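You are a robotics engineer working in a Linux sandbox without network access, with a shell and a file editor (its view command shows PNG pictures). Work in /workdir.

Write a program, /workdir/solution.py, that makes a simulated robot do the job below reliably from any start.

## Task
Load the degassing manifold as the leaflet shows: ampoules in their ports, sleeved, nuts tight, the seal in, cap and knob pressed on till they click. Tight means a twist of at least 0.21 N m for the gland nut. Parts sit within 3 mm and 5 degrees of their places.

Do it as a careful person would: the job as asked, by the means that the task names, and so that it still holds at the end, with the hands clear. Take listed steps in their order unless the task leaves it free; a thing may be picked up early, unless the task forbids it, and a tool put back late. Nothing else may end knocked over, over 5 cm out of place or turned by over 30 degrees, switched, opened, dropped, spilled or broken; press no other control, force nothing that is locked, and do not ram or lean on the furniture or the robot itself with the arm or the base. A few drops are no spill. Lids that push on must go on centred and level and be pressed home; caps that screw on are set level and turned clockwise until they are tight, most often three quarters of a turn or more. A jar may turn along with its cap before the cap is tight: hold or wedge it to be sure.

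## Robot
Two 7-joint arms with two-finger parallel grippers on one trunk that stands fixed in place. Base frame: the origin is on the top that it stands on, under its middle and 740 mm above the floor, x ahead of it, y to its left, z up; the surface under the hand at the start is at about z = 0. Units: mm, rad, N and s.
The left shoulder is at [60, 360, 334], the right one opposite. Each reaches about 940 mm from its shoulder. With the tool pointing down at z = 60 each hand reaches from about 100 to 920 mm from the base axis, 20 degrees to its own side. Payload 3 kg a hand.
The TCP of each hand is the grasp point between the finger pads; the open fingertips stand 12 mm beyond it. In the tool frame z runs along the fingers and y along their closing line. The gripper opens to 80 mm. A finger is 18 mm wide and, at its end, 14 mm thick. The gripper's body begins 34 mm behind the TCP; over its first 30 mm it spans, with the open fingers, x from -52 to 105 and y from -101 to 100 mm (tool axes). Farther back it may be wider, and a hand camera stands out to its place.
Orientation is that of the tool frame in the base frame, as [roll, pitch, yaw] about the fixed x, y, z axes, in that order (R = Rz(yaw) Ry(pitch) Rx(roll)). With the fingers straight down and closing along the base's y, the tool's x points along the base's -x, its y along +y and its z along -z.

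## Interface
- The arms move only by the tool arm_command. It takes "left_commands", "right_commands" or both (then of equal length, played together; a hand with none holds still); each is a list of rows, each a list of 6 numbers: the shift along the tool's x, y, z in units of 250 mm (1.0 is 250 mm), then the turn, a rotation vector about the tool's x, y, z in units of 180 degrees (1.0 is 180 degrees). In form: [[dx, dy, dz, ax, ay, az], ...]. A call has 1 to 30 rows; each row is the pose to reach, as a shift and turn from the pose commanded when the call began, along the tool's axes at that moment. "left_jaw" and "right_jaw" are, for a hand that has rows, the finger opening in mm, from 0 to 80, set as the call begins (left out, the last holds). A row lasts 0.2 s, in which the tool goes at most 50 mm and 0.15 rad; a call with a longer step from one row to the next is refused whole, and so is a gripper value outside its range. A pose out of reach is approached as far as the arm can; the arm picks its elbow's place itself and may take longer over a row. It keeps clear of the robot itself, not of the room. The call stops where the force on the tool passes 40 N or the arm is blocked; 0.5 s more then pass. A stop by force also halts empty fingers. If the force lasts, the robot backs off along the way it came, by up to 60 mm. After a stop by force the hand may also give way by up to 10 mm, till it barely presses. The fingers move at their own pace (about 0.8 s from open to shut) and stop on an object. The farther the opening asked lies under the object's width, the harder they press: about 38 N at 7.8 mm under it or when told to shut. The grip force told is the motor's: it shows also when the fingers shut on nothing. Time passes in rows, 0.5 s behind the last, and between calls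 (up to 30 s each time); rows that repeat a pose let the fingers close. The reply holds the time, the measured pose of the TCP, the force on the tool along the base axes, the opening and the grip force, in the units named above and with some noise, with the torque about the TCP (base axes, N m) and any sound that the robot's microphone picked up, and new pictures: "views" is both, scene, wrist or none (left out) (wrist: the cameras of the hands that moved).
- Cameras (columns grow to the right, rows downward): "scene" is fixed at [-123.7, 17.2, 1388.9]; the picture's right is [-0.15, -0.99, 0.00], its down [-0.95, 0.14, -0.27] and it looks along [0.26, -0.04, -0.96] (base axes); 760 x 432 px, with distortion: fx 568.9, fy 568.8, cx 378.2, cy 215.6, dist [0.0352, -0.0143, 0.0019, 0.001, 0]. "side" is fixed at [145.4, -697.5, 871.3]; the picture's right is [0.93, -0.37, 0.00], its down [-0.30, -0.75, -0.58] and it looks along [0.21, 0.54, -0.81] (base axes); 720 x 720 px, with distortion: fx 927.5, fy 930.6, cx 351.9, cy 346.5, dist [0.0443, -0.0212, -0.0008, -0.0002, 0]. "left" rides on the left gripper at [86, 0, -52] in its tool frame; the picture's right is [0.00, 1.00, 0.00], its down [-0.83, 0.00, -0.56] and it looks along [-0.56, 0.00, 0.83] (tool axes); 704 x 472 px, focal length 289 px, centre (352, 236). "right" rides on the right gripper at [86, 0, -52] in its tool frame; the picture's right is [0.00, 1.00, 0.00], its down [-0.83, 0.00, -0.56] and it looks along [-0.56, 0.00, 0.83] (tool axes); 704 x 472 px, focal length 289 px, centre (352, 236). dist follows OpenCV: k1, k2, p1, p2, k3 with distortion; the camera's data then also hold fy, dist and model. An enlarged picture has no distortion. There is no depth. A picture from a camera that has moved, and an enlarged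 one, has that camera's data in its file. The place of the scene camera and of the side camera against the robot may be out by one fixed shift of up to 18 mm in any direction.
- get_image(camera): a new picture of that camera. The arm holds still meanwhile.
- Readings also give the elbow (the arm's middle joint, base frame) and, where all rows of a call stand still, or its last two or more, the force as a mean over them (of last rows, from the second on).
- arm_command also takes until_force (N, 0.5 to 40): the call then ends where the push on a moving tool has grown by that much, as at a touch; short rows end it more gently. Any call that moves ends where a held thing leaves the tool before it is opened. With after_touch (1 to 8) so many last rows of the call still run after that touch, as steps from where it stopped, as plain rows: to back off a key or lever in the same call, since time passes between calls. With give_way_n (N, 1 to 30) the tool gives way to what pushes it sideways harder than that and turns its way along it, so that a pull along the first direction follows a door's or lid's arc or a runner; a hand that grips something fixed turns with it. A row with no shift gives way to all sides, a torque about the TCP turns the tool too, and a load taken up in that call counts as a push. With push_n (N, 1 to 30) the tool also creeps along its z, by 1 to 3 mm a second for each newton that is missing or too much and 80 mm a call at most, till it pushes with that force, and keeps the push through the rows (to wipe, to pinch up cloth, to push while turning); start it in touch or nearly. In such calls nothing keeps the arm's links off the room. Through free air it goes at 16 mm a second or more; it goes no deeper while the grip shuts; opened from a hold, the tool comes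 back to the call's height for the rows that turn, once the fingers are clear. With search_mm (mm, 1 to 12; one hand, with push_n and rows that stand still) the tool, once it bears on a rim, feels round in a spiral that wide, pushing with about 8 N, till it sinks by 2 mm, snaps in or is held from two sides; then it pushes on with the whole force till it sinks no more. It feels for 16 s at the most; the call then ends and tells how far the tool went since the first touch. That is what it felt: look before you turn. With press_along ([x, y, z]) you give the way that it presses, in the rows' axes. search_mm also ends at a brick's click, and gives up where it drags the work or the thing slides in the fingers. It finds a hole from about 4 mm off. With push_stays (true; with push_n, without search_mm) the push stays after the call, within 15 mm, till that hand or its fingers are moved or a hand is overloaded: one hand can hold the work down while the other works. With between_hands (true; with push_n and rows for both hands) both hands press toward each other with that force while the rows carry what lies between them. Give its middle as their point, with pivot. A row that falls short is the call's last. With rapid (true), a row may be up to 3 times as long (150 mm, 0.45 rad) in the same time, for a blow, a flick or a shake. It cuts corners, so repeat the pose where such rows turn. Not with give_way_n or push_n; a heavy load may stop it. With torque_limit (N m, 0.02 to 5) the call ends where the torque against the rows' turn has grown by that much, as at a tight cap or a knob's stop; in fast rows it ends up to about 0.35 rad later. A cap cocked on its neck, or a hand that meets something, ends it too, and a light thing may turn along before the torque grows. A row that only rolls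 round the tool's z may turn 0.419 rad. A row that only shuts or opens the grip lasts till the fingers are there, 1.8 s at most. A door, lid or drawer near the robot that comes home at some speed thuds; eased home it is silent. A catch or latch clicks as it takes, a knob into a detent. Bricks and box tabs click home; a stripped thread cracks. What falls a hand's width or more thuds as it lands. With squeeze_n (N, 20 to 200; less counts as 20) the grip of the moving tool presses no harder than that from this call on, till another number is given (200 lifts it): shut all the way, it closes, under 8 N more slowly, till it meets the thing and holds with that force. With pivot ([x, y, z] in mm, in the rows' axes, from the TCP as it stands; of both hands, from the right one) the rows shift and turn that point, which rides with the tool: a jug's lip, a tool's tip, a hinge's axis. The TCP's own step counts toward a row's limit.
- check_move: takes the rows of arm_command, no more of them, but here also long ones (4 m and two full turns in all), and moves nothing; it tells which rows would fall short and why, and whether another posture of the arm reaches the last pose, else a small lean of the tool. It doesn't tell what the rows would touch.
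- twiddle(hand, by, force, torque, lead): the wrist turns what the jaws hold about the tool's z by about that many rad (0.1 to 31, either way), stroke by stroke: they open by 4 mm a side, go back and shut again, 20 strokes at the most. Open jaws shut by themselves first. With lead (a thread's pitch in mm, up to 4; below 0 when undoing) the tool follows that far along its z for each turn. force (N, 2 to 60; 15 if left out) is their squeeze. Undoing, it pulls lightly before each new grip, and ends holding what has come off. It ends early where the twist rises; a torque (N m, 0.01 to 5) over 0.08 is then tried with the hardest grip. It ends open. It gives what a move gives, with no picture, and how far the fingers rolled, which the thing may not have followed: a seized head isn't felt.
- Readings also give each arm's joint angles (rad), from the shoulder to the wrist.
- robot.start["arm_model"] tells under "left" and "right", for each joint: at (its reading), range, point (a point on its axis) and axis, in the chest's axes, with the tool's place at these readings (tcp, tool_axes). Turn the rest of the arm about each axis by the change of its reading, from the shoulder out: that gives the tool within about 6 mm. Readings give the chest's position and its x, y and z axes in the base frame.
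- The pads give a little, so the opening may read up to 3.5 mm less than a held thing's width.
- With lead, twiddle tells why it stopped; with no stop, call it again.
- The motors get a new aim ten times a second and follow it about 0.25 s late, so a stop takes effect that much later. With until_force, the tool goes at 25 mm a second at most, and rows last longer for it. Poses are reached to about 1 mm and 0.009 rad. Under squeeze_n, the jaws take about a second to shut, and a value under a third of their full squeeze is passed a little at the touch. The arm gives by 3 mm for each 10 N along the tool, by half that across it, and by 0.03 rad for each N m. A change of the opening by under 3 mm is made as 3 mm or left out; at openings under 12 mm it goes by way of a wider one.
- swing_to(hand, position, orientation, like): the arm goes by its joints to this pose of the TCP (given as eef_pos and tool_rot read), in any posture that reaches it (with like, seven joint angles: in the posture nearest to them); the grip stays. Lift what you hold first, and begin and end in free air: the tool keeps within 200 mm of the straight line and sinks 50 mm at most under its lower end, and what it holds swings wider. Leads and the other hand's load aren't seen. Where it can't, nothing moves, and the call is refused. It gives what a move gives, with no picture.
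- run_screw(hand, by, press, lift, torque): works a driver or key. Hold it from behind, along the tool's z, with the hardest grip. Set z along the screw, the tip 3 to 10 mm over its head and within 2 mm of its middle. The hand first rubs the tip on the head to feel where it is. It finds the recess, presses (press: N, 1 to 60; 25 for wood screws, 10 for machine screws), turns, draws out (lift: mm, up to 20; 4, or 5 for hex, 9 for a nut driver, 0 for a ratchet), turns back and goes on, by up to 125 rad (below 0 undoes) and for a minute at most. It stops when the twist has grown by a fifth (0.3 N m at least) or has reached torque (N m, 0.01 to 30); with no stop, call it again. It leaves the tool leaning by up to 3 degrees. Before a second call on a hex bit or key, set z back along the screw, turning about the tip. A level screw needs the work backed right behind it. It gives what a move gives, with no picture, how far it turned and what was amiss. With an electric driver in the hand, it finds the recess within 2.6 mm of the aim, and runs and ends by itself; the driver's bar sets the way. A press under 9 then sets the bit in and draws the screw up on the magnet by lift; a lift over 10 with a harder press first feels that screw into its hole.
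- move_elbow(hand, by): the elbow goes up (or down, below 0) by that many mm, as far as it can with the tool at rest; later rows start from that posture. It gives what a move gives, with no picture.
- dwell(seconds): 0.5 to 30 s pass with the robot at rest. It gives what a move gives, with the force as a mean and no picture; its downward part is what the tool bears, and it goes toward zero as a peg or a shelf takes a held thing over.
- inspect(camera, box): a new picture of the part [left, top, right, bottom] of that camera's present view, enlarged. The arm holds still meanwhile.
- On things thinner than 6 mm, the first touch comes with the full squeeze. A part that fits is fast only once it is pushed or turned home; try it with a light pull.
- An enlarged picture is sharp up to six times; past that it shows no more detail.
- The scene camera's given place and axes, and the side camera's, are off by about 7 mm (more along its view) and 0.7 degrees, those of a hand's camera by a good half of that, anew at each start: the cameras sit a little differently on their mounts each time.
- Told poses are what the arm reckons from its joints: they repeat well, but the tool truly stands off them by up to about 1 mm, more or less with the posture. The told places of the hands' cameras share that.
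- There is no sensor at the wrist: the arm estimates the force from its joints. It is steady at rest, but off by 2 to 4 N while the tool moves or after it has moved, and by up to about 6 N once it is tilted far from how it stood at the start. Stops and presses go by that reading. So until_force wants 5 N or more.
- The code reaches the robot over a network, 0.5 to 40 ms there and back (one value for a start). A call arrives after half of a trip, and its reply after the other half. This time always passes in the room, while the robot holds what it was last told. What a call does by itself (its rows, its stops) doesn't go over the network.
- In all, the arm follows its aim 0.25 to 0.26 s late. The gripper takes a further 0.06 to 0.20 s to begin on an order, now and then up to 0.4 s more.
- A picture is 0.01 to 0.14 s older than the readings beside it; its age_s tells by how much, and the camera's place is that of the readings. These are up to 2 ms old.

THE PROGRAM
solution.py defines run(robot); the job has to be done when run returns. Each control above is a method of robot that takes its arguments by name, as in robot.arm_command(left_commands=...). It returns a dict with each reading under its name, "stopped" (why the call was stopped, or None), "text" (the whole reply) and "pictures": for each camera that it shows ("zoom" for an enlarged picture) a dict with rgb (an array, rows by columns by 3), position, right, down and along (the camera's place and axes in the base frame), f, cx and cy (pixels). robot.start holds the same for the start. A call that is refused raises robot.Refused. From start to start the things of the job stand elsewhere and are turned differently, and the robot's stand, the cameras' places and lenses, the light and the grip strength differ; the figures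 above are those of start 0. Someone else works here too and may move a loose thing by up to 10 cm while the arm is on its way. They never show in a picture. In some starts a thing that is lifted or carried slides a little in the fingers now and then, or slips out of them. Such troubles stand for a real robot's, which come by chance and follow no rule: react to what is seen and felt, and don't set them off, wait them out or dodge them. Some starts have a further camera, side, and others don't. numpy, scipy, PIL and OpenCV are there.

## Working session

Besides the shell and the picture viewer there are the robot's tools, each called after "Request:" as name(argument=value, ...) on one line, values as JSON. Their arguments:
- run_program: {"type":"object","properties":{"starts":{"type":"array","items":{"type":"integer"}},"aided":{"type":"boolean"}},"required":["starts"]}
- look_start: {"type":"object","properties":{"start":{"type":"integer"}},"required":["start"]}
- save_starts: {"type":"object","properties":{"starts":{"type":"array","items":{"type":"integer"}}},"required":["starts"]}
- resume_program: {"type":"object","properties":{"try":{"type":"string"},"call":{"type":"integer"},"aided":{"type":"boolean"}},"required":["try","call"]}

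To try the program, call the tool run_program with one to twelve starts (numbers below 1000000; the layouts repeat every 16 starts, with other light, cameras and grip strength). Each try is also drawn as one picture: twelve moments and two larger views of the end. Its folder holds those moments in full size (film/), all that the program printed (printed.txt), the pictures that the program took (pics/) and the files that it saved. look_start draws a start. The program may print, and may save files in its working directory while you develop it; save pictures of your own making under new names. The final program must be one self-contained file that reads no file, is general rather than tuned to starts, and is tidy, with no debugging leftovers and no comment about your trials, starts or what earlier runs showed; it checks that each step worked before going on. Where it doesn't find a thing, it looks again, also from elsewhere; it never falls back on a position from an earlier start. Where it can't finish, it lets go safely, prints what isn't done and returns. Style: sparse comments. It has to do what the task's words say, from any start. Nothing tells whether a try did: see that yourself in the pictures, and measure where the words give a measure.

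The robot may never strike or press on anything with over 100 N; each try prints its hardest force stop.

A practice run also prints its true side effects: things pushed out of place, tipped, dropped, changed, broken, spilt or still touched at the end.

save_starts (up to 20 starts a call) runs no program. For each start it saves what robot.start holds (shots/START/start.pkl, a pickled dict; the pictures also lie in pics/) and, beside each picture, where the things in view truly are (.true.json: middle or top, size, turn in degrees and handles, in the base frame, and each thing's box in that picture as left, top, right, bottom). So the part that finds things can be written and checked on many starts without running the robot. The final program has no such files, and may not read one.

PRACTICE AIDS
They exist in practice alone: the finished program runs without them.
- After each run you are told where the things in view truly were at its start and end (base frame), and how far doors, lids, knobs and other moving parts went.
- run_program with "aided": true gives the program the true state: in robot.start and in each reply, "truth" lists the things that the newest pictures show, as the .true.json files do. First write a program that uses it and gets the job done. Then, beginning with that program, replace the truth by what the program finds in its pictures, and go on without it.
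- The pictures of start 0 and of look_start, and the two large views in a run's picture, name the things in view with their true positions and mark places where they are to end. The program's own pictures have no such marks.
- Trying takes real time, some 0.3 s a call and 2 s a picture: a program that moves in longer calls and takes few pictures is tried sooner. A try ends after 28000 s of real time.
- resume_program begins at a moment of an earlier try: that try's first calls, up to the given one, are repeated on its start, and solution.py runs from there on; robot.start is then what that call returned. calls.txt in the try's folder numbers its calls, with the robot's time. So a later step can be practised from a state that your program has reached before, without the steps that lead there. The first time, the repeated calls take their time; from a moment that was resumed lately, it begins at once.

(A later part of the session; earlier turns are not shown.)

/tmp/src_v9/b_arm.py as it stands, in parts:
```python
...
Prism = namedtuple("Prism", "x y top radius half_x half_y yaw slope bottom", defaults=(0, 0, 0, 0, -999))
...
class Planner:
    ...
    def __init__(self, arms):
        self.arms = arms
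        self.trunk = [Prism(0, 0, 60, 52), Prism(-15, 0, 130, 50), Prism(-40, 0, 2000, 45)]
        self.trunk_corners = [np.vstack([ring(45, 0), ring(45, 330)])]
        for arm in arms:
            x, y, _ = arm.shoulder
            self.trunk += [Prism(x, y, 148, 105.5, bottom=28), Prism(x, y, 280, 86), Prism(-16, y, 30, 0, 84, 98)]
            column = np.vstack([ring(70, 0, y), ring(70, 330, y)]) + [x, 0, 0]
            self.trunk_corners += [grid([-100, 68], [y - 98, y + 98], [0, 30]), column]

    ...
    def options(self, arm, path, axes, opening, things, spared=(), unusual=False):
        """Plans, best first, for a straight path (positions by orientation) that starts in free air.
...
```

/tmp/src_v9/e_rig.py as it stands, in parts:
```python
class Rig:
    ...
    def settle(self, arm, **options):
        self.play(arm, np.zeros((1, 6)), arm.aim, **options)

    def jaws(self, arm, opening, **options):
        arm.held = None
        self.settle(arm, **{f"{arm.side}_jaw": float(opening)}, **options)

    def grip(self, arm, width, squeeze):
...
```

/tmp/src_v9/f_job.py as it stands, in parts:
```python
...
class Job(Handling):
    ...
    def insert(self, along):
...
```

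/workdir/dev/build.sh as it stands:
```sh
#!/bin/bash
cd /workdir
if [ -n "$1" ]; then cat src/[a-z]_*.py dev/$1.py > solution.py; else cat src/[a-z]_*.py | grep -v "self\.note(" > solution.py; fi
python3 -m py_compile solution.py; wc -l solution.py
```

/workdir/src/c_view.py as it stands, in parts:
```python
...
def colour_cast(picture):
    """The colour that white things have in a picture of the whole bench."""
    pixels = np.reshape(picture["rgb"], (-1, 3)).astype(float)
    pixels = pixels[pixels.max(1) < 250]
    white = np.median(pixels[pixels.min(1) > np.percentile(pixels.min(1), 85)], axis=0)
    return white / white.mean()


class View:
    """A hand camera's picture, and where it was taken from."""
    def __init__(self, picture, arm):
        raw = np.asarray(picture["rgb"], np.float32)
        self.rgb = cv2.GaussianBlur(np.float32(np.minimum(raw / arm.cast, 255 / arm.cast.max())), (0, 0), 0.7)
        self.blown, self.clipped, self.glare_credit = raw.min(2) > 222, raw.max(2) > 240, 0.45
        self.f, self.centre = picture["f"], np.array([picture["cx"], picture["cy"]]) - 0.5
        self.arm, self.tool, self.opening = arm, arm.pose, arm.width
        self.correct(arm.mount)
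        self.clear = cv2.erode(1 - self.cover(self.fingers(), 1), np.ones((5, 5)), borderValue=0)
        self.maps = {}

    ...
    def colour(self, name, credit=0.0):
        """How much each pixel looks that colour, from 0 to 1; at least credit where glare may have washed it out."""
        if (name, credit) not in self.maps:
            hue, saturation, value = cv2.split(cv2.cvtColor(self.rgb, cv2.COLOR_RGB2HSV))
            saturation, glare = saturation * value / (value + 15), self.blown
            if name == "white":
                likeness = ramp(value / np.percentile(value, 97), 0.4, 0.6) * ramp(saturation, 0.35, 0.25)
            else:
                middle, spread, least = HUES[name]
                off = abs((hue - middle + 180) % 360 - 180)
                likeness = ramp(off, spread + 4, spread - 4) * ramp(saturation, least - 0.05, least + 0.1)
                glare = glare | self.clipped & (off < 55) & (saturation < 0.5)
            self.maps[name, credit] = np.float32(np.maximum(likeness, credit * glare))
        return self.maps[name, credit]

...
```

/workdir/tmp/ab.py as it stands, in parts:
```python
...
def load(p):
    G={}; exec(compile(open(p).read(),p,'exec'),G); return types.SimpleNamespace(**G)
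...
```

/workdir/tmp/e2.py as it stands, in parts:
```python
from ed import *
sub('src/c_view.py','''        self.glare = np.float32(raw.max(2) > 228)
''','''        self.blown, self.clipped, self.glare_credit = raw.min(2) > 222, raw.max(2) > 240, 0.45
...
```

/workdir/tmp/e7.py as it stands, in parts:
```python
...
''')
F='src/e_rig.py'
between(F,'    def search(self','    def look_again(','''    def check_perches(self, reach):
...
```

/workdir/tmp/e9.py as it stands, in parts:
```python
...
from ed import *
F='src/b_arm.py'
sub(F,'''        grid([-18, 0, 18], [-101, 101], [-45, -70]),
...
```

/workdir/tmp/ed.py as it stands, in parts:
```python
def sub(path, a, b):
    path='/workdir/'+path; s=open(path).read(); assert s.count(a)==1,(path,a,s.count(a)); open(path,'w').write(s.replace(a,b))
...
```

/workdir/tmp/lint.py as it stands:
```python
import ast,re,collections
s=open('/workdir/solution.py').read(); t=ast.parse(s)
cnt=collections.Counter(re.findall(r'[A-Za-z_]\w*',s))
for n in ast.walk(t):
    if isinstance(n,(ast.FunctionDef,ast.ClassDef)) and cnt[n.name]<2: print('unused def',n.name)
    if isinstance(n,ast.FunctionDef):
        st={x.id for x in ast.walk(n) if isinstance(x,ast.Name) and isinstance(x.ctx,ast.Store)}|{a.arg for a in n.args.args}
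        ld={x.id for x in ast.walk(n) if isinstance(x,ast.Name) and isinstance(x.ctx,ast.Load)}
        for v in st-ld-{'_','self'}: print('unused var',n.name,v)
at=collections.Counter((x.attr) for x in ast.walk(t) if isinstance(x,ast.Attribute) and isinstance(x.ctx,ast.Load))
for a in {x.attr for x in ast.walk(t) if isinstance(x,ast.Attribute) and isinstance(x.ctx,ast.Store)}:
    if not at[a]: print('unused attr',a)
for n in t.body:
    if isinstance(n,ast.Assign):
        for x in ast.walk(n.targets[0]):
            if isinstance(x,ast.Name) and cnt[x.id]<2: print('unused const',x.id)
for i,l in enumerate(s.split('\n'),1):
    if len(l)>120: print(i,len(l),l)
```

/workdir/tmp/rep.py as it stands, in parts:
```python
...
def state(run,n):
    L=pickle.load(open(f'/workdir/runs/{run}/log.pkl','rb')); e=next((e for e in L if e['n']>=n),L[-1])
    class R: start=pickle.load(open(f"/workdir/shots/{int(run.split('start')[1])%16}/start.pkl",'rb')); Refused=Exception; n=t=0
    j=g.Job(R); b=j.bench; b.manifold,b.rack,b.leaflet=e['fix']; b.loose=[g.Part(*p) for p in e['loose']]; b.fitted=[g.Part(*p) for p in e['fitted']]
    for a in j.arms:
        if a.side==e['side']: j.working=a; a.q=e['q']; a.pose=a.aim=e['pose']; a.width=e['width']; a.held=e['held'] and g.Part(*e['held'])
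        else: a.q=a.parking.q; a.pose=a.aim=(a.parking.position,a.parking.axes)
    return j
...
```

View /workdir/tmp/o.png

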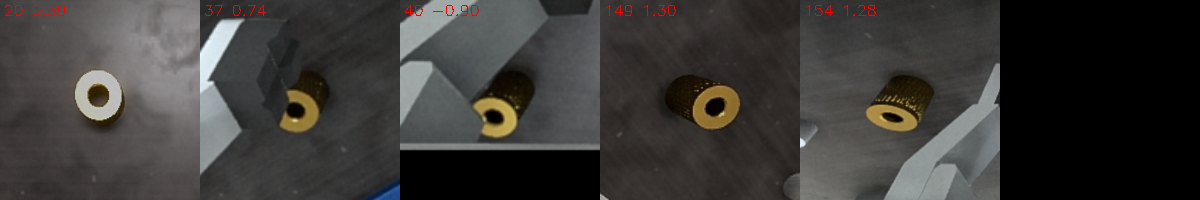

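```bash
cd /workdir && cp solution.py /tmp/solution_055.py && cat > tmp/e3.py <<'EOF'
from ed import *
sub('src/c_view.py','''        self.blown, self.clipped, self.glare_credit = raw.min(2) > 222, raw.max(2) > 240, 0.45
''','''        self.glare_credit = 0.45
''')
sub('src/c_view.py','''            saturation, glare = saturation * value / (value + 15), self.blown
''','''            saturation, brightest = saturation * value / (value + 15), np.percentile(value, 99.8)
            glare = self.rgb.min(2) > 0.9 * brightest
''')
sub('src/c_view.py','''glare = glare | self.clipped & (off < 55) & (saturation < 0.5)''','''glare |= (value > 0.93 * brightest) & (off < 55) & (saturation < 0.5)''')
sub('src/b_arm.py','''        self.trunk = [Prism(0, 0, 60, 52), Prism(-15, 0, 130, 50), Prism(-40, 0, 2000, 45)]
''','''        # The trunk counts as reaching far back, so that no arm goes round behind it.
        self.trunk = [Prism(0, 0, 60, 52), Prism(-15, 0, 130, 50), Prism(-540, 0, 2000, 45, 500)]
''')
sub('src/e_rig.py','''        arm.held = None
        self.settle(arm, **{f"{arm.side}_jaw": float(opening)}, **options)
''','''        arm.held, options[f"{arm.side}_jaw"] = None, float(opening)
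        try:
            self.settle(arm, **options)
        except Mishap:
            if not opening:
                raise
            # A force stop also halts the fingers, and the hand must not leave half open.
            self.settle(arm, **options)
''')
EOF
cd tmp && python3 e3.py && cd .. && bash dev/build.sh log && A=$(ls runs | grep -E '^05[135]_' | grep -v 290| awk 'NR%2==1'); B=$(ls runs | grep -E '^05[135]_' | grep -v 290| awk 'NR%2==0'); export OMP_NUM_THREADS=1 OPENBLAS_NUM_THREADS=1
(timeout 570 python3 tmp/ab.py $A > /tmp/ab_a.txt 2>&1 &  timeout 570 python3 tmp/ab.py $B > /tmp/ab_b.txt 2>&1; wait); cat /tmp/ab_a.txt /tmp/ab_b.txt | grep -v " views " | cut -c1-260; cat /tmp/ab_?.txt | grep -c views
```

```text
1818 solution.py
051_start253 20 scan OLD [] NEW [(<brass nut [174. -90.   0.] [0. 0. 1.]>, True)]
055_start259 20 scan OLD [] NEW [(<brass nut [ 190.5 -154.9    0. ] [0. 0. 1.]>, True)]
35
```

```bash
cd /workdir && bash dev/build.sh && python3 tmp/lint.py; bash dev/build.sh log && (timeout 280 python3 dev/mock.py n 8 9 2>&1 | tail -4 | cut -c1-200 & timeout 280 python3 dev/mock.py n 10 3 2>&1 | tail -4 | cut -c1-200; wait); rm -rf /tmp/src_v10; cp -r src /tmp/src_v10; bash dev/build.sh log
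```

```text
1755 solution.py
unused def run
unused var withdraw attempt
1818 solution.py
Not done: green ampoule, red ampoule, yellow ampoule, blue ampoule, white sleeve, white sleeve, white sleeve, white sleeve, brass nut, brass nut, brass nut, brass nut, brown seal, blue cap, orange kno
10 False sim 49 cpu 7 mishaps 1 gazes 0 free 1 sweep 0 events 0
Not done: green ampoule, red ampoule, yellow ampoule, blue ampoule, white sleeve, white sleeve, white sleeve, white sleeve, brass nut, brass nut, brass nut, brass nut, brown seal, blue cap, orange kno
3 False sim 50 cpu 3 mishaps 0 gazes 0 free 1 sweep 0 events 0
Not done: green ampoule, red ampoule, yellow ampoule, blue ampoule, white sleeve, white sleeve, white sleeve, white sleeve, brass nut, brass nut, brass nut, brass nut, brown seal, blue cap, orange kno
8 False sim 50 cpu 3 mishaps 0 gazes 0 free 1 sweep 0 events 0
Not done: green ampoule, red ampoule, yellow ampoule, blue ampoule, white sleeve, white sleeve, white sleeve, white sleeve, brass nut, brass nut, brass nut, brass nut, brown seal, blue cap, orange kno
9 False sim 42 cpu 8 mishaps 1 gazes 0 free 1 sweep 0 events 0
1818 solution.py
```

```bash
cd /workdir && timeout 280 python3 dev/mock.py n 3 2>&1 | tail -4 | cut -c150-500; grep -n "recognise\|identify\|find_parts" dev/mock.py
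```

```text
ss nut, brass nut, brown seal, blue cap, orange knob (make.<locals>.rec() takes 4 positional arguments but 5 were given)

73:    B.find_fixtures=ff; B.refine_fixtures=lambda *a:None; B.fit_mount=lambda *a:np.zeros(6); B.find_parts=fp; B.recognise=rec; B.find_place=lambda b,v,along,h:b.place(along)
```

```bash
cd /workdir && sed -i -E 's/def rec\(([^)]*)\):/def rec(\1,hiding=()):/' dev/mock.py && grep -n "def rec" dev/mock.py && (timeout 280 python3 dev/mock.py n 8 9 2>&1 | tail -4 | cut -c1-200 & timeout 280 python3 dev/mock.py n 10 3 2>&1 | tail -4 | cut -c1-200; wait); bash dev/build.sh log
```

```text
68:    def rec(b,v,guesses,span,hiding=()):
8 True sim 936 cpu 27 mishaps 0 gazes 0 free 2 sweep 0 events 0
9 True sim 732 cpu 50 mishaps 1 gazes 0 free 6 sweep 0 events 0
10 True sim 944 cpu 63 mishaps 1 gazes 0 free 9 sweep 0 events 0
3 True sim 578 cpu 20 mishaps 0 gazes 0 free 1 sweep 0 events 0
1818 solution.py
```

Request:
run_program(starts=[290,300,301,302,303,306,307,308,309,312,313,314])

```text
start 290: the program ran to its end; ended at 950 s after 670 calls; force stops 0; side effects: none; picture: runs/056_start290/film.png
truly, at the start (base frame, mm): green banded ampoule middle [356.0, 129.0, 32.0], turned -90.0 degrees; seal sleeve middle [361.0, 470.0, 6.0], turned 78.0 degrees; red banded ampoule middle [356.0, 213.0, 32.0], turned -90.0 degrees; seal sleeve middle [135.0, 233.0, 6.0], turned 130.0 degrees; yellow banded ampoule middle [356.0, 87.0, 32.0], turned -90.0 degrees; seal sleeve middle [54.0, 490.0, 6.0], turned -129.0 degrees; blue banded ampoule middle [356.0, 171.0, 32.0], turned -90.0 degrees; seal sleeve middle [57.0, 231.0, 6.0], turned 71.0 degrees; port seal middle [152.0, 437.0, 6.0], turned 121.0 degrees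; gland nut middle [450.0, -29.0, 12.0], turned -126.0 degrees; gland nut middle [80.0, 35.0, 12.0], turned 97.0 degrees; gland nut middle [372.0, -188.0, 12.0], turned -119.0 degrees; gland nut middle [199.0, -109.0, 12.0], turned -2.0 degrees; port cap middle [230.0, 418.0, 10.0], turned -135.0 degrees; vent knob middle [59.0, 98.0, 9.0], turned 68.0 degrees; manifold leaflet middle [493.0, 247.0, 133.0], turned -91.0 degrees
truly, at the end (base frame, mm): green banded ampoule middle [236.0, 243.0, 70.0], turned -75.0 degrees; seal sleeve middle [235.0, 57.0, 60.0], turned 147.0 degrees; red banded ampoule middle [236.0, 182.0, 70.0], turned -42.0 degrees; seal sleeve middle [236.0, 243.0, 60.0], turned -51.0 degrees; yellow banded ampoule middle [236.0, 120.0, 70.0], turned -59.0 degrees; seal sleeve middle [236.0, 182.0, 60.0], turned 81.0 degrees; blue banded ampoule middle [236.0, 58.0, 70.0], turned -45.0 degrees; port seal middle [237.0, 306.0, 60.0], turned -1.0 degrees; gland nut middle [236.0, 243.0, 58.0], turned -118.0 degrees; gland nut middle [236.0, 181.0, 58.0], turned 139.0 degrees; gland nut middle [236.0, 119.0, 58.0], turned -71.0 degrees; gland nut middle [236.0, 57.0, 58.0], turned 12.0 degrees; port cap middle [237.0, 305.0, 59.0], turned -76.0 degrees; vent knob middle [235.0, -5.0, 63.0], turned 23.0 degrees

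start 300: the program ran to its end; ended at 952 s after 586 calls; force stops 0; side effects: none; picture: runs/056_start300/film.png
truly, at the start (base frame, mm): green banded ampoule middle [456.0, 179.0, 32.0], turned -90.0 degrees; seal sleeve middle [150.0, 242.0, 6.0], turned -133.0 degrees; red banded ampoule middle [456.0, 263.0, 32.0], turned -90.0 degrees; seal sleeve middle [300.0, 540.0, 6.0], turned -31.0 degrees; yellow banded ampoule middle [456.0, 137.0, 32.0], turned -90.0 degrees; seal sleeve middle [177.0, 307.0, 6.0], turned -56.0 degrees; blue banded ampoule middle [456.0, 221.0, 32.0], turned -90.0 degrees; seal sleeve middle [415.0, 493.0, 6.0], turned -49.0 degrees; port seal middle [449.0, 335.0, 6.0], turned 9.0 degrees; gland nut middle [195.0, -224.0, 12.0], turned 154.0 degrees; gland nut middle [466.0, -66.0, 12.0], turned -5.0 degrees; gland nut middle [147.0, 17.0, 12.0], turned -73.0 degrees; gland nut middle [365.0, -53.0, 12.0], turned 113.0 degrees; port cap middle [240.0, 489.0, 10.0], turned -25.0 degrees; vent knob middle [147.0, 132.0, 9.0], turned -9.0 degrees; manifold leaflet middle [605.0, 146.0, 133.0], turned -88.0 degrees
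truly, at the end (base frame, mm): green banded ampoule middle [456.0, 179.0, 32.0], turned -90.0 degrees; seal sleeve middle [150.0, 242.0, 6.0], turned -133.0 degrees; red banded ampoule middle [456.0, 263.0, 32.0], turned -90.0 degrees; seal sleeve middle [300.0, 540.0, 6.0], turned -31.0 degrees; yellow banded ampoule middle [456.0, 137.0, 32.0], turned -90.0 degrees; seal sleeve middle [177.0, 307.0, 6.0], turned -56.0 degrees; blue banded ampoule middle [456.0, 221.0, 32.0], turned -90.0 degrees; seal sleeve middle [415.0, 493.0, 6.0], turned -49.0 degrees; port seal middle [449.0, 335.0, 6.0], turned 9.0 degrees; gland nut middle [195.0, -224.0, 12.0], turned 154.0 degrees; gland nut middle [466.0, -66.0, 12.0], turned -5.0 degrees; gland nut middle [147.0, 17.0, 12.0], turned -73.0 degrees; gland nut middle [365.0, -53.0, 12.0], turned 113.0 degrees; port cap middle [240.0, 489.0, 10.0], turned -25.0 degrees; vent knob middle [147.0, 132.0, 9.0], turned -9.0 degrees
Not done: green ampoule, red ampoule, yellow ampoule, blue ampoule, white sleeve, white sleeve, white sleeve, white sleeve, brass nut, brass nut, brass nut, brass nut, brown seal, blue cap, orange knob (it cannot find the ampoule or the ampoule or the ampoule or the ampoule)

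start 301: the program ran to its end; ended at 638 s after 492 calls; force stops 0; side effects: none; picture: runs/056_start301/film.png
truly, at the start (base frame, mm): green banded ampoule middle [456.0, -21.0, 32.0], turned -90.0 degrees; seal sleeve middle [419.0, 129.0, 6.0], turned -91.0 degrees; red banded ampoule middle [456.0, 63.0, 32.0], turned -90.0 degrees; seal sleeve middle [135.0, 162.0, 6.0], turned -90.0 degrees; yellow banded ampoule middle [456.0, -63.0, 32.0], turned -90.0 degrees; seal sleeve middle [202.0, 149.0, 6.0], turned 40.0 degrees; blue banded ampoule middle [456.0, 21.0, 32.0], turned -90.0 degrees; seal sleeve middle [315.0, 252.0, 6.0], turned -175.0 degrees; port seal middle [474.0, 353.0, 6.0], turned -28.0 degrees; gland nut middle [363.0, -268.0, 12.0], turned 135.0 degrees; gland nut middle [173.0, -91.0, 12.0], turned 75.0 degrees; gland nut middle [444.0, -208.0, 12.0], turned 177.0 degrees; gland nut middle [143.0, -176.0, 12.0], turned 41.0 degrees; port cap middle [177.0, -21.0, 10.0], turned 81.0 degrees; vent knob middle [222.0, -176.0, 9.0], turned 48.0 degrees; manifold leaflet middle [618.0, 72.0, 133.0], turned -93.0 degrees
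truly, at the end (base frame, mm): green banded ampoule middle [335.0, 93.0, 70.0], turned -60.0 degrees; seal sleeve middle [336.0, 31.0, 60.0], turned -120.0 degrees; red banded ampoule middle [335.0, 31.0, 70.0], turned -60.0 degrees; seal sleeve middle [336.0, -93.0, 60.0], turned -106.0 degrees; yellow banded ampoule middle [336.0, -31.0, 70.0], turned -75.0 degrees; seal sleeve middle [336.0, -31.0, 60.0], turned 39.0 degrees; blue banded ampoule middle [336.0, -93.0, 70.0], turned -120.0 degrees; seal sleeve middle [336.0, 93.0, 60.0], turned 155.0 degrees; port seal middle [336.0, 155.0, 60.0], turned -73.0 degrees; gland nut middle [336.0, 31.0, 58.0], turned 92.0 degrees; gland nut middle [335.0, -93.0, 58.0], turned 90.0 degrees; gland nut middle [336.0, 93.0, 58.0], turned 174.0 degrees; gland nut middle [335.0, -31.0, 58.0], turned 46.0 degrees; port cap middle [336.0, 155.0, 59.0], turned 66.0 degrees; vent knob middle [335.0, -155.0, 63.0], turned 63.0 degrees

start 302: the program ran to its end; ended at 810 s after 598 calls; force stops 1, the hardest at 40 N; side effects: none; picture: runs/056_start302/film.png
truly, at the start (base frame, mm): green banded ampoule middle [456.0, -221.0, 32.0], turned -90.0 degrees; seal sleeve middle [399.0, 171.0, 6.0], turned 142.0 degrees; red banded ampoule middle [456.0, -137.0, 32.0], turned -90.0 degrees; seal sleeve middle [227.0, 79.0, 6.0], turned -150.0 degrees; yellow banded ampoule middle [456.0, -263.0, 32.0], turned -90.0 degrees; seal sleeve middle [423.0, -141.0, 6.0], turned 85.0 degrees; blue banded ampoule middle [456.0, -179.0, 32.0], turned -90.0 degrees; seal sleeve middle [499.0, 83.0, 6.0], turned 108.0 degrees; port seal middle [457.0, 36.0, 6.0], turned 146.0 degrees; gland nut middle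 [231.0, -605.0, 12.0], turned 131.0 degrees; gland nut middle [209.0, -302.0, 12.0], turned -171.0 degrees; gland nut middle [483.0, -376.0, 12.0], turned -23.0 degrees; gland nut middle [254.0, -463.0, 12.0], turned 17.0 degrees; port cap middle [156.0, -24.0, 10.0], turned 44.0 degrees; vent knob middle [390.0, -536.0, 9.0], turned -2.0 degrees; manifold leaflet middle [630.0, -200.0, 133.0], turned -90.0 degrees
truly, at the end (base frame, mm): green banded ampoule middle [337.0, -108.0, 70.0], turned -60.0 degrees; seal sleeve middle [336.0, -232.0, 60.0], turned 50.0 degrees; red banded ampoule middle [336.0, -170.0, 70.0], turned -90.0 degrees; seal sleeve middle [336.0, -294.0, 60.0], turned -165.0 degrees; yellow banded ampoule middle [336.0, -231.0, 70.0], turned -90.0 degrees; seal sleeve middle [336.0, -170.0, 60.0], turned 41.0 degrees; blue banded ampoule middle [336.0, -293.0, 70.0], turned -105.0 degrees; seal sleeve middle [337.0, -107.0, 60.0], turned 62.0 degrees; port seal middle [337.0, -45.0, 60.0], turned 116.0 degrees; gland nut middle [336.0, -231.0, 58.0], turned 145.0 degrees; gland nut middle [336.0, -107.0, 58.0], turned 143.0 degrees; gland nut middle [335.0, -293.0, 58.0], turned 59.0 degrees; gland nut middle [336.0, -169.0, 58.0], turned -8.0 degrees; port cap middle [337.0, -45.0, 59.0], turned 45.0 degrees; vent knob middle [335.0, -355.0, 63.0], turned -46.0 degrees

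start 303: the program ran to its end; ended at 749 s after 563 calls; force stops 2, the hardest at 40 N; side effects: none; picture: runs/056_start303/film.png
truly, at the start (base frame, mm): green banded ampoule middle [456.0, 79.0, 32.0], turned -90.0 degrees; seal sleeve middle [412.0, 373.0, 6.0], turned 176.0 degrees; red banded ampoule middle [456.0, 163.0, 32.0], turned -90.0 degrees; seal sleeve middle [425.0, 214.0, 6.0], turned 152.0 degrees; yellow banded ampoule middle [456.0, 37.0, 32.0], turned -90.0 degrees; seal sleeve middle [343.0, 512.0, 6.0], turned -5.0 degrees; blue banded ampoule middle [456.0, 121.0, 32.0], turned -90.0 degrees; seal sleeve middle [262.0, 416.0, 6.0], turned -145.0 degrees; port seal middle [469.0, 392.0, 6.0], turned 161.0 degrees; gland nut middle [366.0, -180.0, 12.0], turned 95.0 degrees; gland nut middle [213.0, -5.0, 12.0], turned -29.0 degrees; gland nut middle [432.0, -92.0, 12.0], turned 3.0 degrees; gland nut middle [288.0, -251.0, 12.0], turned 136.0 degrees; port cap middle [188.0, 118.0, 10.0], turned -132.0 degrees; vent knob middle [528.0, -226.0, 9.0], turned 166.0 degrees; manifold leaflet middle [624.0, 99.0, 133.0], turned -90.0 degrees
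truly, at the end (base frame, mm): green banded ampoule middle [335.0, 194.0, 70.0], turned -60.0 degrees; seal sleeve middle [335.0, 70.0, 60.0], turned 131.0 degrees; red banded ampoule middle [335.0, 131.0, 70.0], turned -61.0 degrees; seal sleeve middle [336.0, 194.0, 60.0], turned 122.0 degrees; yellow banded ampoule middle [335.0, 69.0, 70.0], turned -61.0 degrees; seal sleeve middle [334.0, 8.0, 60.0], turned -110.0 degrees; blue banded ampoule middle [334.0, 8.0, 70.0], turned -61.0 degrees; seal sleeve middle [335.0, 132.0, 60.0], turned -101.0 degrees; port seal middle [335.0, 255.0, 60.0], turned -174.0 degrees; gland nut middle [334.0, 7.0, 58.0], turned 79.0 degrees; gland nut middle [335.0, 131.0, 58.0], turned -57.0 degrees; gland nut middle [335.0, 193.0, 58.0], turned 44.0 degrees; gland nut middle [334.0, 69.0, 58.0], turned 104.0 degrees; port cap middle [336.0, 255.0, 59.0], turned -147.0 degrees; vent knob middle [333.0, -55.0, 63.0], turned 136.0 degrees

start 306: the program ran to its end; ended at 927 s after 646 calls; force stops 0; side effects: none; picture: runs/056_start306/film.png
truly, at the start (base frame, mm): green banded ampoule middle [356.0, 129.0, 32.0], turned -90.0 degrees; seal sleeve middle [361.0, 470.0, 6.0], turned 78.0 degrees; red banded ampoule middle [356.0, 213.0, 32.0], turned -90.0 degrees; seal sleeve middle [135.0, 233.0, 6.0], turned 130.0 degrees; yellow banded ampoule middle [356.0, 87.0, 32.0], turned -90.0 degrees; seal sleeve middle [54.0, 490.0, 6.0], turned -129.0 degrees; blue banded ampoule middle [356.0, 171.0, 32.0], turned -90.0 degrees; seal sleeve middle [57.0, 231.0, 6.0], turned 71.0 degrees; port seal middle [152.0, 437.0, 6.0], turned 121.0 degrees; gland nut middle [450.0, -29.0, 12.0],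 turned -126.0 degrees; gland nut middle [80.0, 35.0, 12.0], turned 97.0 degrees; gland nut middle [372.0, -188.0, 12.0], turned -119.0 degrees; gland nut middle [199.0, -109.0, 12.0], turned -2.0 degrees; port cap middle [230.0, 418.0, 10.0], turned -135.0 degrees; vent knob middle [59.0, 98.0, 9.0], turned 68.0 degrees; manifold leaflet middle [493.0, 247.0, 133.0], turned -91.0 degrees
truly, at the end (base frame, mm): green banded ampoule middle [236.0, 243.0, 70.0], turned -75.0 degrees; seal sleeve middle [235.0, 56.0, 60.0], turned 17.0 degrees; red banded ampoule middle [236.0, 181.0, 70.0], turned -45.0 degrees; seal sleeve middle [236.0, 181.0, 60.0], turned -119.0 degrees; yellow banded ampoule middle [235.0, 119.0, 70.0], turned -60.0 degrees; blue banded ampoule middle [235.0, 57.0, 70.0], turned -61.0 degrees; seal sleeve middle [235.0, 118.0, 60.0], turned 48.0 degrees; port seal middle [236.0, 304.0, 60.0], turned -3.0 degrees; gland nut middle [236.0, 242.0, 58.0], turned -134.0 degrees; gland nut middle [236.0, 180.0, 58.0], turned 149.0 degrees; gland nut middle [235.0, 118.0, 58.0], turned -61.0 degrees; gland nut middle [235.0, 56.0, 58.0], turned 7.0 degrees; port cap middle [236.0, 304.0, 59.0], turned -82.0 degrees; vent knob middle [235.0, -6.0, 63.0], turned -82.0 degrees

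start 307: the program ran to its end; ended at 723 s after 542 calls; force stops 0; side effects: none; picture: runs/056_start307/film.png
truly, at the start (base frame, mm): green banded ampoule middle [456.0, -21.0, 32.0], turned -90.0 degrees; seal sleeve middle [253.0, 252.0, 6.0], turned 124.0 degrees; red banded ampoule middle [456.0, 63.0, 32.0], turned -90.0 degrees; seal sleeve middle [523.0, 264.0, 6.0], turned -138.0 degrees; yellow banded ampoule middle [456.0, -63.0, 32.0], turned -90.0 degrees; seal sleeve middle [171.0, -35.0, 6.0], turned 100.0 degrees; blue banded ampoule middle [456.0, 21.0, 32.0], turned -90.0 degrees; seal sleeve middle [234.0, 387.0, 6.0], turned 77.0 degrees; port seal middle [344.0, 289.0, 6.0], turned -172.0 degrees; gland nut middle [191.0, -155.0, 12.0], turned -37.0 degrees; gland nut middle [429.0, -193.0, 12.0], turned 25.0 degrees; gland nut middle [246.0, -322.0, 12.0], turned -71.0 degrees; gland nut middle [455.0, -253.0, 12.0], turned -22.0 degrees; port cap middle [494.0, -110.0, 10.0], turned 153.0 degrees; vent knob middle [348.0, -332.0, 9.0], turned -160.0 degrees; manifold leaflet middle [630.0, 0.0, 133.0], turned -90.0 degrees
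truly, at the end (base frame, mm): green banded ampoule middle [336.0, 94.0, 70.0], turned -90.0 degrees; seal sleeve middle [336.0, -92.0, 60.0], turned 122.0 degrees; red banded ampoule middle [336.0, 31.0, 70.0], turned -105.0 degrees; seal sleeve middle [336.0, 94.0, 60.0], turned -109.0 degrees; yellow banded ampoule middle [335.0, -31.0, 70.0], turned -90.0 degrees; seal sleeve middle [335.0, -31.0, 60.0], turned 114.0 degrees; blue banded ampoule middle [335.0, -93.0, 70.0], turned -105.0 degrees; seal sleeve middle [335.0, 31.0, 60.0], turned 121.0 degrees; port seal middle [336.0, 156.0, 60.0], turned -172.0 degrees; gland nut middle [335.0, -30.0, 58.0], turned -52.0 degrees; gland nut middle [335.0, 32.0, 58.0], turned -54.0 degrees; gland nut middle [335.0, -92.0, 58.0], turned -66.0 degrees; gland nut middle [336.0, 94.0, 58.0], turned -21.0 degrees; port cap middle [336.0, 156.0, 59.0], turned -147.0 degrees; vent knob middle [335.0, -154.0, 63.0], turned -144.0 degrees

start 308: the program ran to its end; ended at 731 s after 548 calls; force stops 0; side effects: none; picture: runs/056_start308/film.png
truly, at the start (base frame, mm): green banded ampoule middle [456.0, -21.0, 32.0], turned -90.0 degrees; seal sleeve middle [205.0, -4.0, 6.0], turned -144.0 degrees; red banded ampoule middle [456.0, 63.0, 32.0], turned -90.0 degrees; seal sleeve middle [449.0, 374.0, 6.0], turned -94.0 degrees; yellow banded ampoule middle [456.0, -63.0, 32.0], turned -90.0 degrees; seal sleeve middle [370.0, 381.0, 6.0], turned -37.0 degrees; blue banded ampoule middle [456.0, 21.0, 32.0], turned -90.0 degrees; seal sleeve middle [256.0, 311.0, 6.0], turned 21.0 degrees; port seal middle [289.0, 387.0, 6.0], turned 9.0 degrees; gland nut middle [421.0, -278.0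, 12.0], turned 176.0 degrees; gland nut middle [496.0, -90.0, 12.0], turned 94.0 degrees; gland nut middle [284.0, -298.0, 12.0], turned -179.0 degrees; gland nut middle [303.0, -429.0, 12.0], turned -165.0 degrees; port cap middle [150.0, 85.0, 10.0], turned 163.0 degrees; vent knob middle [213.0, -303.0, 9.0], turned 145.0 degrees; manifold leaflet middle [630.0, 0.0, 133.0], turned -90.0 degrees
truly, at the end (base frame, mm): green banded ampoule middle [335.0, 94.0, 70.0], turned -75.0 degrees; red banded ampoule middle [336.0, 32.0, 70.0], turned -75.0 degrees; seal sleeve middle [335.0, -92.0, 60.0], turned -155.0 degrees; yellow banded ampoule middle [335.0, -30.0, 70.0], turned -90.0 degrees; seal sleeve middle [335.0, 33.0, 60.0], turned -89.0 degrees; blue banded ampoule middle [335.0, -92.0, 70.0], turned -105.0 degrees; gland nut middle [335.0, 32.0, 58.0], turned 128.0 degrees; gland nut middle [335.0, -92.0, 58.0], turned 41.0 degrees; gland nut middle [335.0, 94.0, 58.0], turned -125.0 degrees; gland nut middle [335.0, -30.0, 58.0], turned 98.0 degrees; port cap middle [335.0, 156.0, 59.0], turned 118.0 degrees; vent knob middle [335.0, -154.0, 63.0], turned -130.0 degrees

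start 309: the program ran to its end; ended at 698 s after 531 calls; force stops 2, the hardest at 40 N; side effects: none; picture: runs/056_start309/film.png
truly, at the start (base frame, mm): green banded ampoule middle [456.0, 129.0, 32.0], turned -90.0 degrees; seal sleeve middle [168.0, 158.0, 6.0], turned 159.0 degrees; red banded ampoule middle [456.0, 213.0, 32.0], turned -90.0 degrees; seal sleeve middle [429.0, 483.0, 6.0], turned 5.0 degrees; yellow banded ampoule middle [456.0, 87.0, 32.0], turned -90.0 degrees; seal sleeve middle [238.0, 261.0, 6.0], turned 138.0 degrees; blue banded ampoule middle [456.0, 171.0, 32.0], turned -90.0 degrees; seal sleeve middle [483.0, 321.0, 6.0], turned 20.0 degrees; port seal middle [216.0, 481.0, 6.0], turned -79.0 degrees; gland nut middle [466.0, -8.0, 12.0], turned 133.0 degrees; gland nut middle [310.0, -139.0, 12.0], turned -97.0 degrees; gland nut middle [410.0, -173.0, 12.0], turned 136.0 degrees; gland nut middle [209.0, -150.0, 12.0], turned 176.0 degrees; port cap middle [431.0, 372.0, 10.0], turned 78.0 degrees; vent knob middle [501.0, -100.0, 9.0], turned 72.0 degrees; manifold leaflet middle [630.0, 150.0, 133.0], turned -90.0 degrees
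truly, at the end (base frame, mm): green banded ampoule middle [337.0, 243.0, 70.0], turned -75.0 degrees; red banded ampoule middle [337.0, 181.0, 70.0], turned -90.0 degrees; seal sleeve middle [336.0, 56.0, 60.0], turned -87.0 degrees; yellow banded ampoule middle [336.0, 119.0, 70.0], turned -75.0 degrees; seal sleeve middle [336.0, 243.0, 60.0], turned 122.0 degrees; blue banded ampoule middle [336.0, 57.0, 70.0], turned -90.0 degrees; seal sleeve middle [336.0, 118.0, 60.0], turned -11.0 degrees; port seal middle [337.0, 304.0, 60.0], turned -102.0 degrees; gland nut middle [337.0, 242.0, 58.0], turned -170.0 degrees; gland nut middle [336.0, 118.0, 58.0], turned -77.0 degrees; gland nut middle [336.0, 180.0, 58.0], turned 179.0 degrees; gland nut middle [335.0, 56.0, 58.0], turned -173.0 degrees; port cap middle [337.0, 304.0, 59.0], turned -5.0 degrees; vent knob middle [335.0, -6.0, 63.0], turned 116.0 degrees

start 312: the program ran to its end; ended at 724 s after 529 calls; force stops 0; side effects: none; picture: runs/056_start312/film.png
truly, at the start (base frame, mm): green banded ampoule middle [456.0, -21.0, 32.0], turned -90.0 degrees; seal sleeve middle [421.0, 93.0, 6.0], turned -155.0 degrees; red banded ampoule middle [456.0, 63.0, 32.0], turned -90.0 degrees; seal sleeve middle [154.0, 239.0, 6.0], turned 47.0 degrees; yellow banded ampoule middle [456.0, -63.0, 32.0], turned -90.0 degrees; seal sleeve middle [330.0, 325.0, 6.0], turned 149.0 degrees; blue banded ampoule middle [456.0, 21.0, 32.0], turned -90.0 degrees; seal sleeve middle [286.0, 387.0, 6.0], turned -23.0 degrees; port seal middle [170.0, 377.0, 6.0], turned -176.0 degrees; gland nut middle [492.0, -219.0, 12.0], turned -156.0 degrees; gland nut middle [181.0, -134.0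, 12.0], turned -88.0 degrees; gland nut middle [168.0, -38.0, 12.0], turned -65.0 degrees; gland nut middle [307.0, -343.0, 12.0], turned 178.0 degrees; port cap middle [210.0, 93.0, 10.0], turned -147.0 degrees; vent knob middle [459.0, -300.0, 9.0], turned 172.0 degrees; manifold leaflet middle [613.0, 84.0, 133.0], turned -94.0 degrees
truly, at the end (base frame, mm): green banded ampoule middle [337.0, 95.0, 70.0], turned -61.0 degrees; seal sleeve middle [335.0, -92.0, 60.0], turned 160.0 degrees; red banded ampoule middle [336.0, 33.0, 70.0], turned -63.0 degrees; seal sleeve middle [336.0, 33.0, 60.0], turned 76.0 degrees; yellow banded ampoule middle [336.0, -29.0, 70.0], turned -60.0 degrees; seal sleeve middle [336.0, 95.0, 60.0], turned 133.0 degrees; blue banded ampoule middle [335.0, -92.0, 70.0], turned -120.0 degrees; seal sleeve middle [336.0, -29.0, 60.0], turned 2.0 degrees; port seal middle [336.0, 157.0, 60.0], turned -18.0 degrees; gland nut middle [336.0, 94.0, 58.0], turned -142.0 degrees; gland nut middle [335.0, -30.0, 58.0], turned -104.0 degrees; gland nut middle [335.0, -92.0, 58.0], turned -49.0 degrees; gland nut middle [336.0, 32.0, 58.0], turned 139.0 degrees; port cap middle [336.0, 156.0, 59.0], turned -177.0 degrees; vent knob middle [334.0, -154.0, 63.0], turned 173.0 degrees

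start 313: the program ran to its end; ended at 856 s after 605 calls; force stops 0; side effects: none; picture: runs/056_start313/film.png
truly, at the start (base frame, mm): green banded ampoule middle [406.0, 229.0, 32.0], turned -90.0 degrees; seal sleeve middle [403.0, 409.0, 6.0], turned 139.0 degrees; red banded ampoule middle [406.0, 313.0, 32.0], turned -90.0 degrees; seal sleeve middle [392.0, 503.0, 6.0], turned 101.0 degrees; yellow banded ampoule middle [406.0, 187.0, 32.0], turned -90.0 degrees; seal sleeve middle [274.0, 518.0, 6.0], turned -146.0 degrees; blue banded ampoule middle [406.0, 271.0, 32.0], turned -90.0 degrees; seal sleeve middle [471.0, 558.0, 6.0], turned 30.0 degrees; port seal middle [259.0, 596.0, 6.0], turned 83.0 degrees; gland nut middle [242.0, -36.0, 12.0], turned 6.0 degrees; gland nut middle [327.0, -118.0, 12.0], turned 29.0 degrees; gland nut middle [393.0, -20.0, 12.0], turned -163.0 degrees; gland nut middle [149.0, -7.0, 12.0], turned -12.0 degrees; port cap middle [111.0, 246.0, 10.0], turned -121.0 degrees; vent knob middle [418.0, 101.0, 9.0], turned 46.0 degrees; manifold leaflet middle [571.0, 230.0, 133.0], turned -93.0 degrees
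truly, at the end (base frame, mm): green banded ampoule middle [286.0, 342.0, 70.0], turned -77.0 degrees; seal sleeve middle [286.0, 280.0, 60.0], turned 86.0 degrees; red banded ampoule middle [286.0, 280.0, 70.0], turned -75.0 degrees; seal sleeve middle [286.0, 156.0, 60.0], turned 47.0 degrees; yellow banded ampoule middle [286.0, 218.0, 70.0], turned -90.0 degrees; seal sleeve middle [287.0, 342.0, 60.0], turned 146.0 degrees; blue banded ampoule middle [285.0, 157.0, 70.0], turned -91.0 degrees; seal sleeve middle [286.0, 218.0, 60.0], turned -12.0 degrees; gland nut middle [286.0, 280.0, 58.0], turned 13.0 degrees; gland nut middle [285.0, 156.0, 58.0], turned 58.0 degrees; gland nut middle [286.0, 342.0, 58.0], turned -140.0 degrees; gland nut middle [285.0, 218.0, 58.0], turned -29.0 degrees; port cap middle [286.0, 404.0, 59.0], turned 96.0 degrees; vent knob middle [285.0, 94.0, 63.0], turned 121.0 degrees

start 314: the program ran to its end; ended at 1005 s after 718 calls; force stops 0; side effects: none; picture: runs/056_start314/film.png
truly, at the start (base frame, mm): green banded ampoule middle [356.0, 179.0, 32.0], turned -90.0 degrees; seal sleeve middle [97.0, 222.0, 6.0], turned 103.0 degrees; red banded ampoule middle [356.0, 263.0, 32.0], turned -90.0 degrees; seal sleeve middle [357.0, 529.0, 6.0], turned 45.0 degrees; yellow banded ampoule middle [356.0, 137.0, 32.0], turned -90.0 degrees; seal sleeve middle [410.0, 415.0, 6.0], turned -24.0 degrees; blue banded ampoule middle [356.0, 221.0, 32.0], turned -90.0 degrees; seal sleeve middle [129.0, 264.0, 6.0], turned -39.0 degrees; port seal middle [153.0, 465.0, 6.0], turned -37.0 degrees; gland nut middle [33.0, -153.0, 12.0], turned -130.0 degrees; gland nut middle [346.0, -84.0,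 12.0], turned -67.0 degrees; gland nut middle [186.0, -193.0, 12.0], turned -111.0 degrees; gland nut middle [233.0, -100.0, 12.0], turned 61.0 degrees; port cap middle [419.0, 561.0, 10.0], turned -22.0 degrees; vent knob middle [127.0, 139.0, 9.0], turned -38.0 degrees; manifold leaflet middle [517.0, 115.0, 133.0], turned -94.0 degrees
truly, at the end (base frame, mm): green banded ampoule middle [236.0, 292.0, 70.0], turned -75.0 degrees; seal sleeve middle [236.0, 230.0, 60.0], turned -174.0 degrees; red banded ampoule middle [236.0, 230.0, 70.0], turned -75.0 degrees; seal sleeve middle [236.0, 168.0, 60.0], turned 0.0 degrees; yellow banded ampoule middle [236.0, 168.0, 70.0], turned -90.0 degrees; seal sleeve middle [235.0, 106.0, 60.0], turned -30.0 degrees; blue banded ampoule middle [236.0, 106.0, 70.0], turned -90.0 degrees; seal sleeve middle [237.0, 292.0, 60.0], turned 83.0 degrees; port seal middle [236.0, 354.0, 60.0], turned -172.0 degrees; gland nut middle [236.0, 230.0, 58.0], turned 156.0 degrees; gland nut middle [236.0, 292.0, 58.0], turned 87.0 degrees; gland nut middle [236.0, 168.0, 58.0], turned -22.0 degrees; gland nut middle [235.0, 106.0, 58.0], turned 40.0 degrees; port cap middle [236.0, 354.0, 59.0], turned 53.0 degrees; vent knob middle [235.0, 44.0, 63.0], turned -53.0 degrees
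```

```bash
cd /workdir; grep -E "survey|MISHAP" runs/056_start300/out.txt | cut -c1-900; cat > tmp/rk.py <<'EOF'
import sys,glob; sys.path.insert(0,'/workdir/tmp')
from flip import *
run='056_start300'; L=pickle.load(open(f'/workdir/runs/{run}/log.pkl','rb'))
print([(e['n'],e['by'],e['side']) for e in L[:14]]); print(L[0]['fix'], L[0]['cast'], L[8]['cast'])
EOF
python3 tmp/rk.py; ls runs/056_start300/pics | head; python3 - <<'EOF'
import cv2,glob,numpy as np
f=sorted(glob.glob('/workdir/runs/056_start300/pics/*.png'))
f=[x for x in f if not x.split('/')[-1].startswith('000')][:2]; print(f)
cv2.imwrite('/workdir/tmp/o.png',np.hstack([cv2.imread(x) for x in f]))
EOF
```

```text
95 149.9 survey [336.22 200.32  -0.  ] [454.81 183.3   -0.01] [508.67 142.03   0.03] [array([ 3.18,  0.83, -2.94, -0.01,  0.  ,  0.  ]), array([ 3.71,  3.07, -8.12,  0.  , -0.  , -0.  ])] [<brass nut [363.3 -52.2   0. ] [0. 0. 1.]>, <white sleeve [413.9 492.1   0. ] [0. 0. 1.]>, <white sleeve [150.4 241.6   0. ] [0. 0. 1.]>, <white sleeve [177.3 307.3   0. ] [0. 0. 1.]>, <brass nut [147.5  17.    0. ] [0. 0. 1.]>, <brown seal [447.4 335.7   0. ] [0. 0. 1.]>, <white sleeve [298.2 541.5   0. ] [0. 0. 1.]>, <blue cap [238.9 488.5   0. ] [0. 0. 1.]>, <orange knob [146.9 129.8   0. ] [0. 0. 1.]>, <brass nut [467.3 -66.5   0. ] [0. 0. 1.]>, <brass nut [ 194.9 -223.1    0. ] [0. 0. 1.]>] missing [('ampoule', 'green'), ('ampoule', 'red'), ('ampoule', 'yellow'), ('ampoule', 'blue')]
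[(13, 'calibrate', 'right'), (15, 'calibrate', 'right'), (17, 'calibrate', 'right'), (20, 'scan', 'right'), (21, 'scan', 'right'), (26, 'calibrate', 'left'), (28, 'calibrate', 'left'), (30, 'calibrate', 'left'), (33, 'scan', 'left'), (34, 'scan', 'left'), (37, 'gaze', 'left'), (42, 'gaze', 'left'), (47, 'gaze', 'left'), (51, 'gaze', 'left')]
(array([337., 198.,   0.]), array([451.  , 182.  ,   0.02]), array([510.  , 131.  ,   0.03])) [1.03 1.01 0.96] [0.96 1.01 1.03]
000_left.json
000_left.png
000_right.json
000_right.png
000_scene.json
000_scene.png
000_side.json
000_side.png
005_left.json
005_left.png
['/workdir/runs/056_start300/pics/005_left.png', '/workdir/runs/056_start300/pics/010_right.png']
```

View /workdir/tmp/o.png

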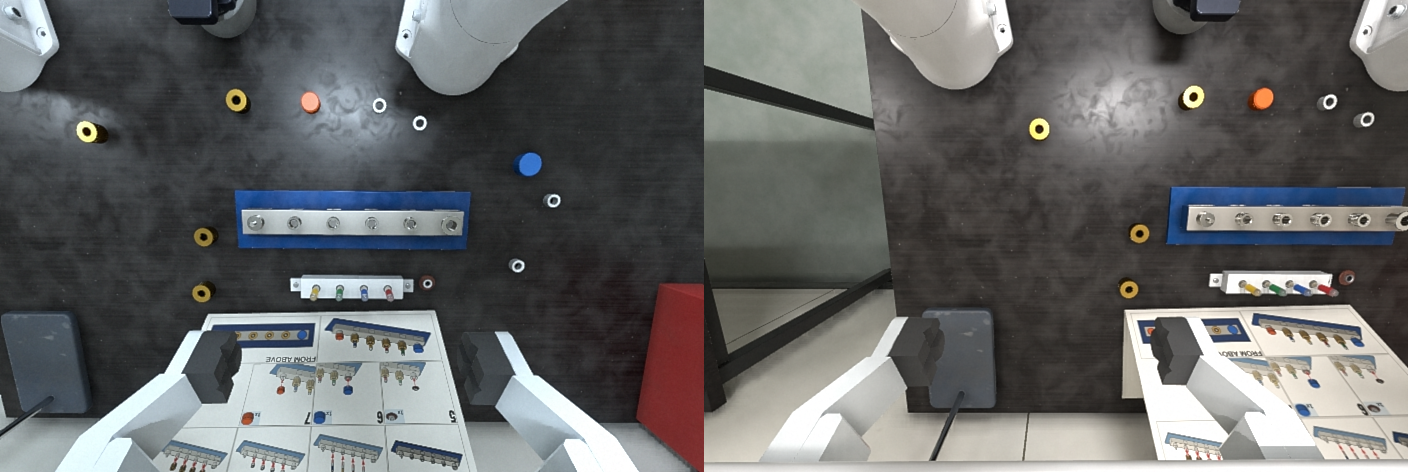

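```bash
cd /workdir && cat runs/056_start300/pics/005_left.json; ls shots/12 shots/12/pics; cat > tmp/rk.py <<'EOF'
import sys,glob,json; sys.path.insert(0,'/workdir/tmp')
from flip import *
cv2.setNumThreads(1)
def wide(run):
    L=pickle.load(open(f'/workdir/runs/{run}/log.pkl','rb')); j=state(run,100); V=[]
    fs=[f for f in sorted(glob.glob(f'/workdir/runs/{run}/pics/*.png')) if not f.split('/')[-1].startswith('000') and int(f.split('/')[-1][:3])<L[0]['n']-1][-2:]
    for f in fs:
        d=json.load(open(f[:-3]+'json')); side='left' if 'left' in f.split('/')[-1] else 'right'; arm=next(a for a in j.arms if a.side==side)
        ax=np.array([d['right'],d['down'],d['along']]).T@g.CAMERA_AXES; arm.pose=(np.array(d['position'])-ax@g.CAMERA_PLACE,ax); arm.width=80; arm.mount=np.zeros(6)
        pic=dict(d,rgb=cv2.imread(f)[...,::-1]); arm.cast=g.colour_cast(pic); V.append(g.View(pic,arm))
    mounts={e['side']:e['mount'] for e in L if e['by']=='scan'}; after=next(e for e in L if e['by'] in('gaze','approach'))
    return j,V,mounts,L[0]['fix'],after['fix']
def truth(run):
    lay=int(run.split('start')[1])%16; A={}
    for f in glob.glob(f'/workdir/shots/{lay}/**/*.true.json',recursive=True):
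        d=json.load(open(f)); d=d if isinstance(d,list) else d.get('things',d)
        for t in d:
            if 'ampoule' in t['name']: A[t['name']]=t['middle'][:2]
    assert len(A)==4,(run,A); return np.mean(list(A.values()),0)
RUNS=[r.split('/')[-2] for r in sorted(glob.glob('/workdir/runs/0[45]*/log.pkl')) if os.path.exists(r[:-7]+'pics/005_left.json')]
if __name__=='__main__':
    print(len(RUNS))
    for run in RUNS:
        try: L=pickle.load(open(f'/workdir/runs/{run}/log.pkl','rb')); after=next(e for e in L if e['by'] in('gaze','approach'))
        except Exception as e: continue
        if L[0]['by']!='calibrate': continue
        t=truth(run); a=L[0]['fix'][1][:2]-t; b=after['fix'][1][:2]-t
        if abs(a).max()>7 or abs(b).max()>2.5: print(run,'rough',np.round(a),'fine',np.round(b,1),round(after['fix'][1][2],3))
EOF
python3 tmp/rk.py
```

```text
{"position": [271.7, 200.0, 501.2], "right": [-0.0024, 1.0, -0.0039], "down": [0.9806, 0.0032, 0.1957], "along": [0.1957, -0.0033, -0.9807], "f": 289.3, "cx": 352.0, "cy": 236.0, "age_s": 0.102}shots/12:
pics
start.pkl

shots/12/pics:
000_left.json
000_left.png
000_left.true.json
000_right.json
000_right.png
000_right.true.json
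000_scene.json
000_scene.png
000_scene.true.json
000_side.json
000_side.png
000_side.true.json
66Traceback (most recent call last):
  File "/workdir/tmp/rk.py", line 27, in <module>
    t=truth(run); a=L[0]['fix'][1][:2]-t; b=after['fix'][1][:2]-t
  File "/workdir/tmp/rk.py", line 18, in truth
    if 'ampoule' in t['name']: A[t['name']]=t['middle'][:2]
                                            ~^^^^^^^^^^
KeyError: 'middle'
```

```bash
cd /workdir && head -c 500 shots/12/pics/000_scene.true.json; echo; sed -i "s/t\['middle'\]\[:2\]/next(v for k,v in t.items() if k.startswith(('middle','top')))[:2]/" tmp/rk.py; python3 tmp/rk.py
```

```text
{"time_s": 0.0, "things": [{"name": "green banded ampoule", "centre": [456.0, 179.0, 32.0], "size": [12.0, 12.0, 64.0], "yaw": -90.0, "tilt": 0, "foot_top_z": [0.0, 64.0], "box": [336, 95, 343, 106]}, {"name": "seal sleeve", "centre": [150.0, 242.0, 6.0], "size": [21.0, 20.0, 12.0], "yaw": -133.0, "tilt": 0, "foot_top_z": [0.0, 12.0], "box": [311, 232, 320, 241]}, {"name": "red banded ampoule", "centre": [456.0, 263.0, 32.0], "size": [12.0, 12.0, 64.0], "yaw": -90.0, "tilt": 0, "foot_top_z": [0.
66Traceback (most recent call last):
  File "/workdir/tmp/rk.py", line 27, in <module>
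    t=truth(run); a=L[0]['fix'][1][:2]-t; b=after['fix'][1][:2]-t
  File "/workdir/tmp/rk.py", line 18, in truth
    if 'ampoule' in t['name']: A[t['name']]=next(v for k,v in t.items() if k.startswith(('middle','top')))[:2]
                                            ~~~~^^^^^^^^^^^^^^^^^^^^^^^^^^^^^^^^^^^^^^^^^^^^^^^^^^^^^^^^^^
StopIteration
```

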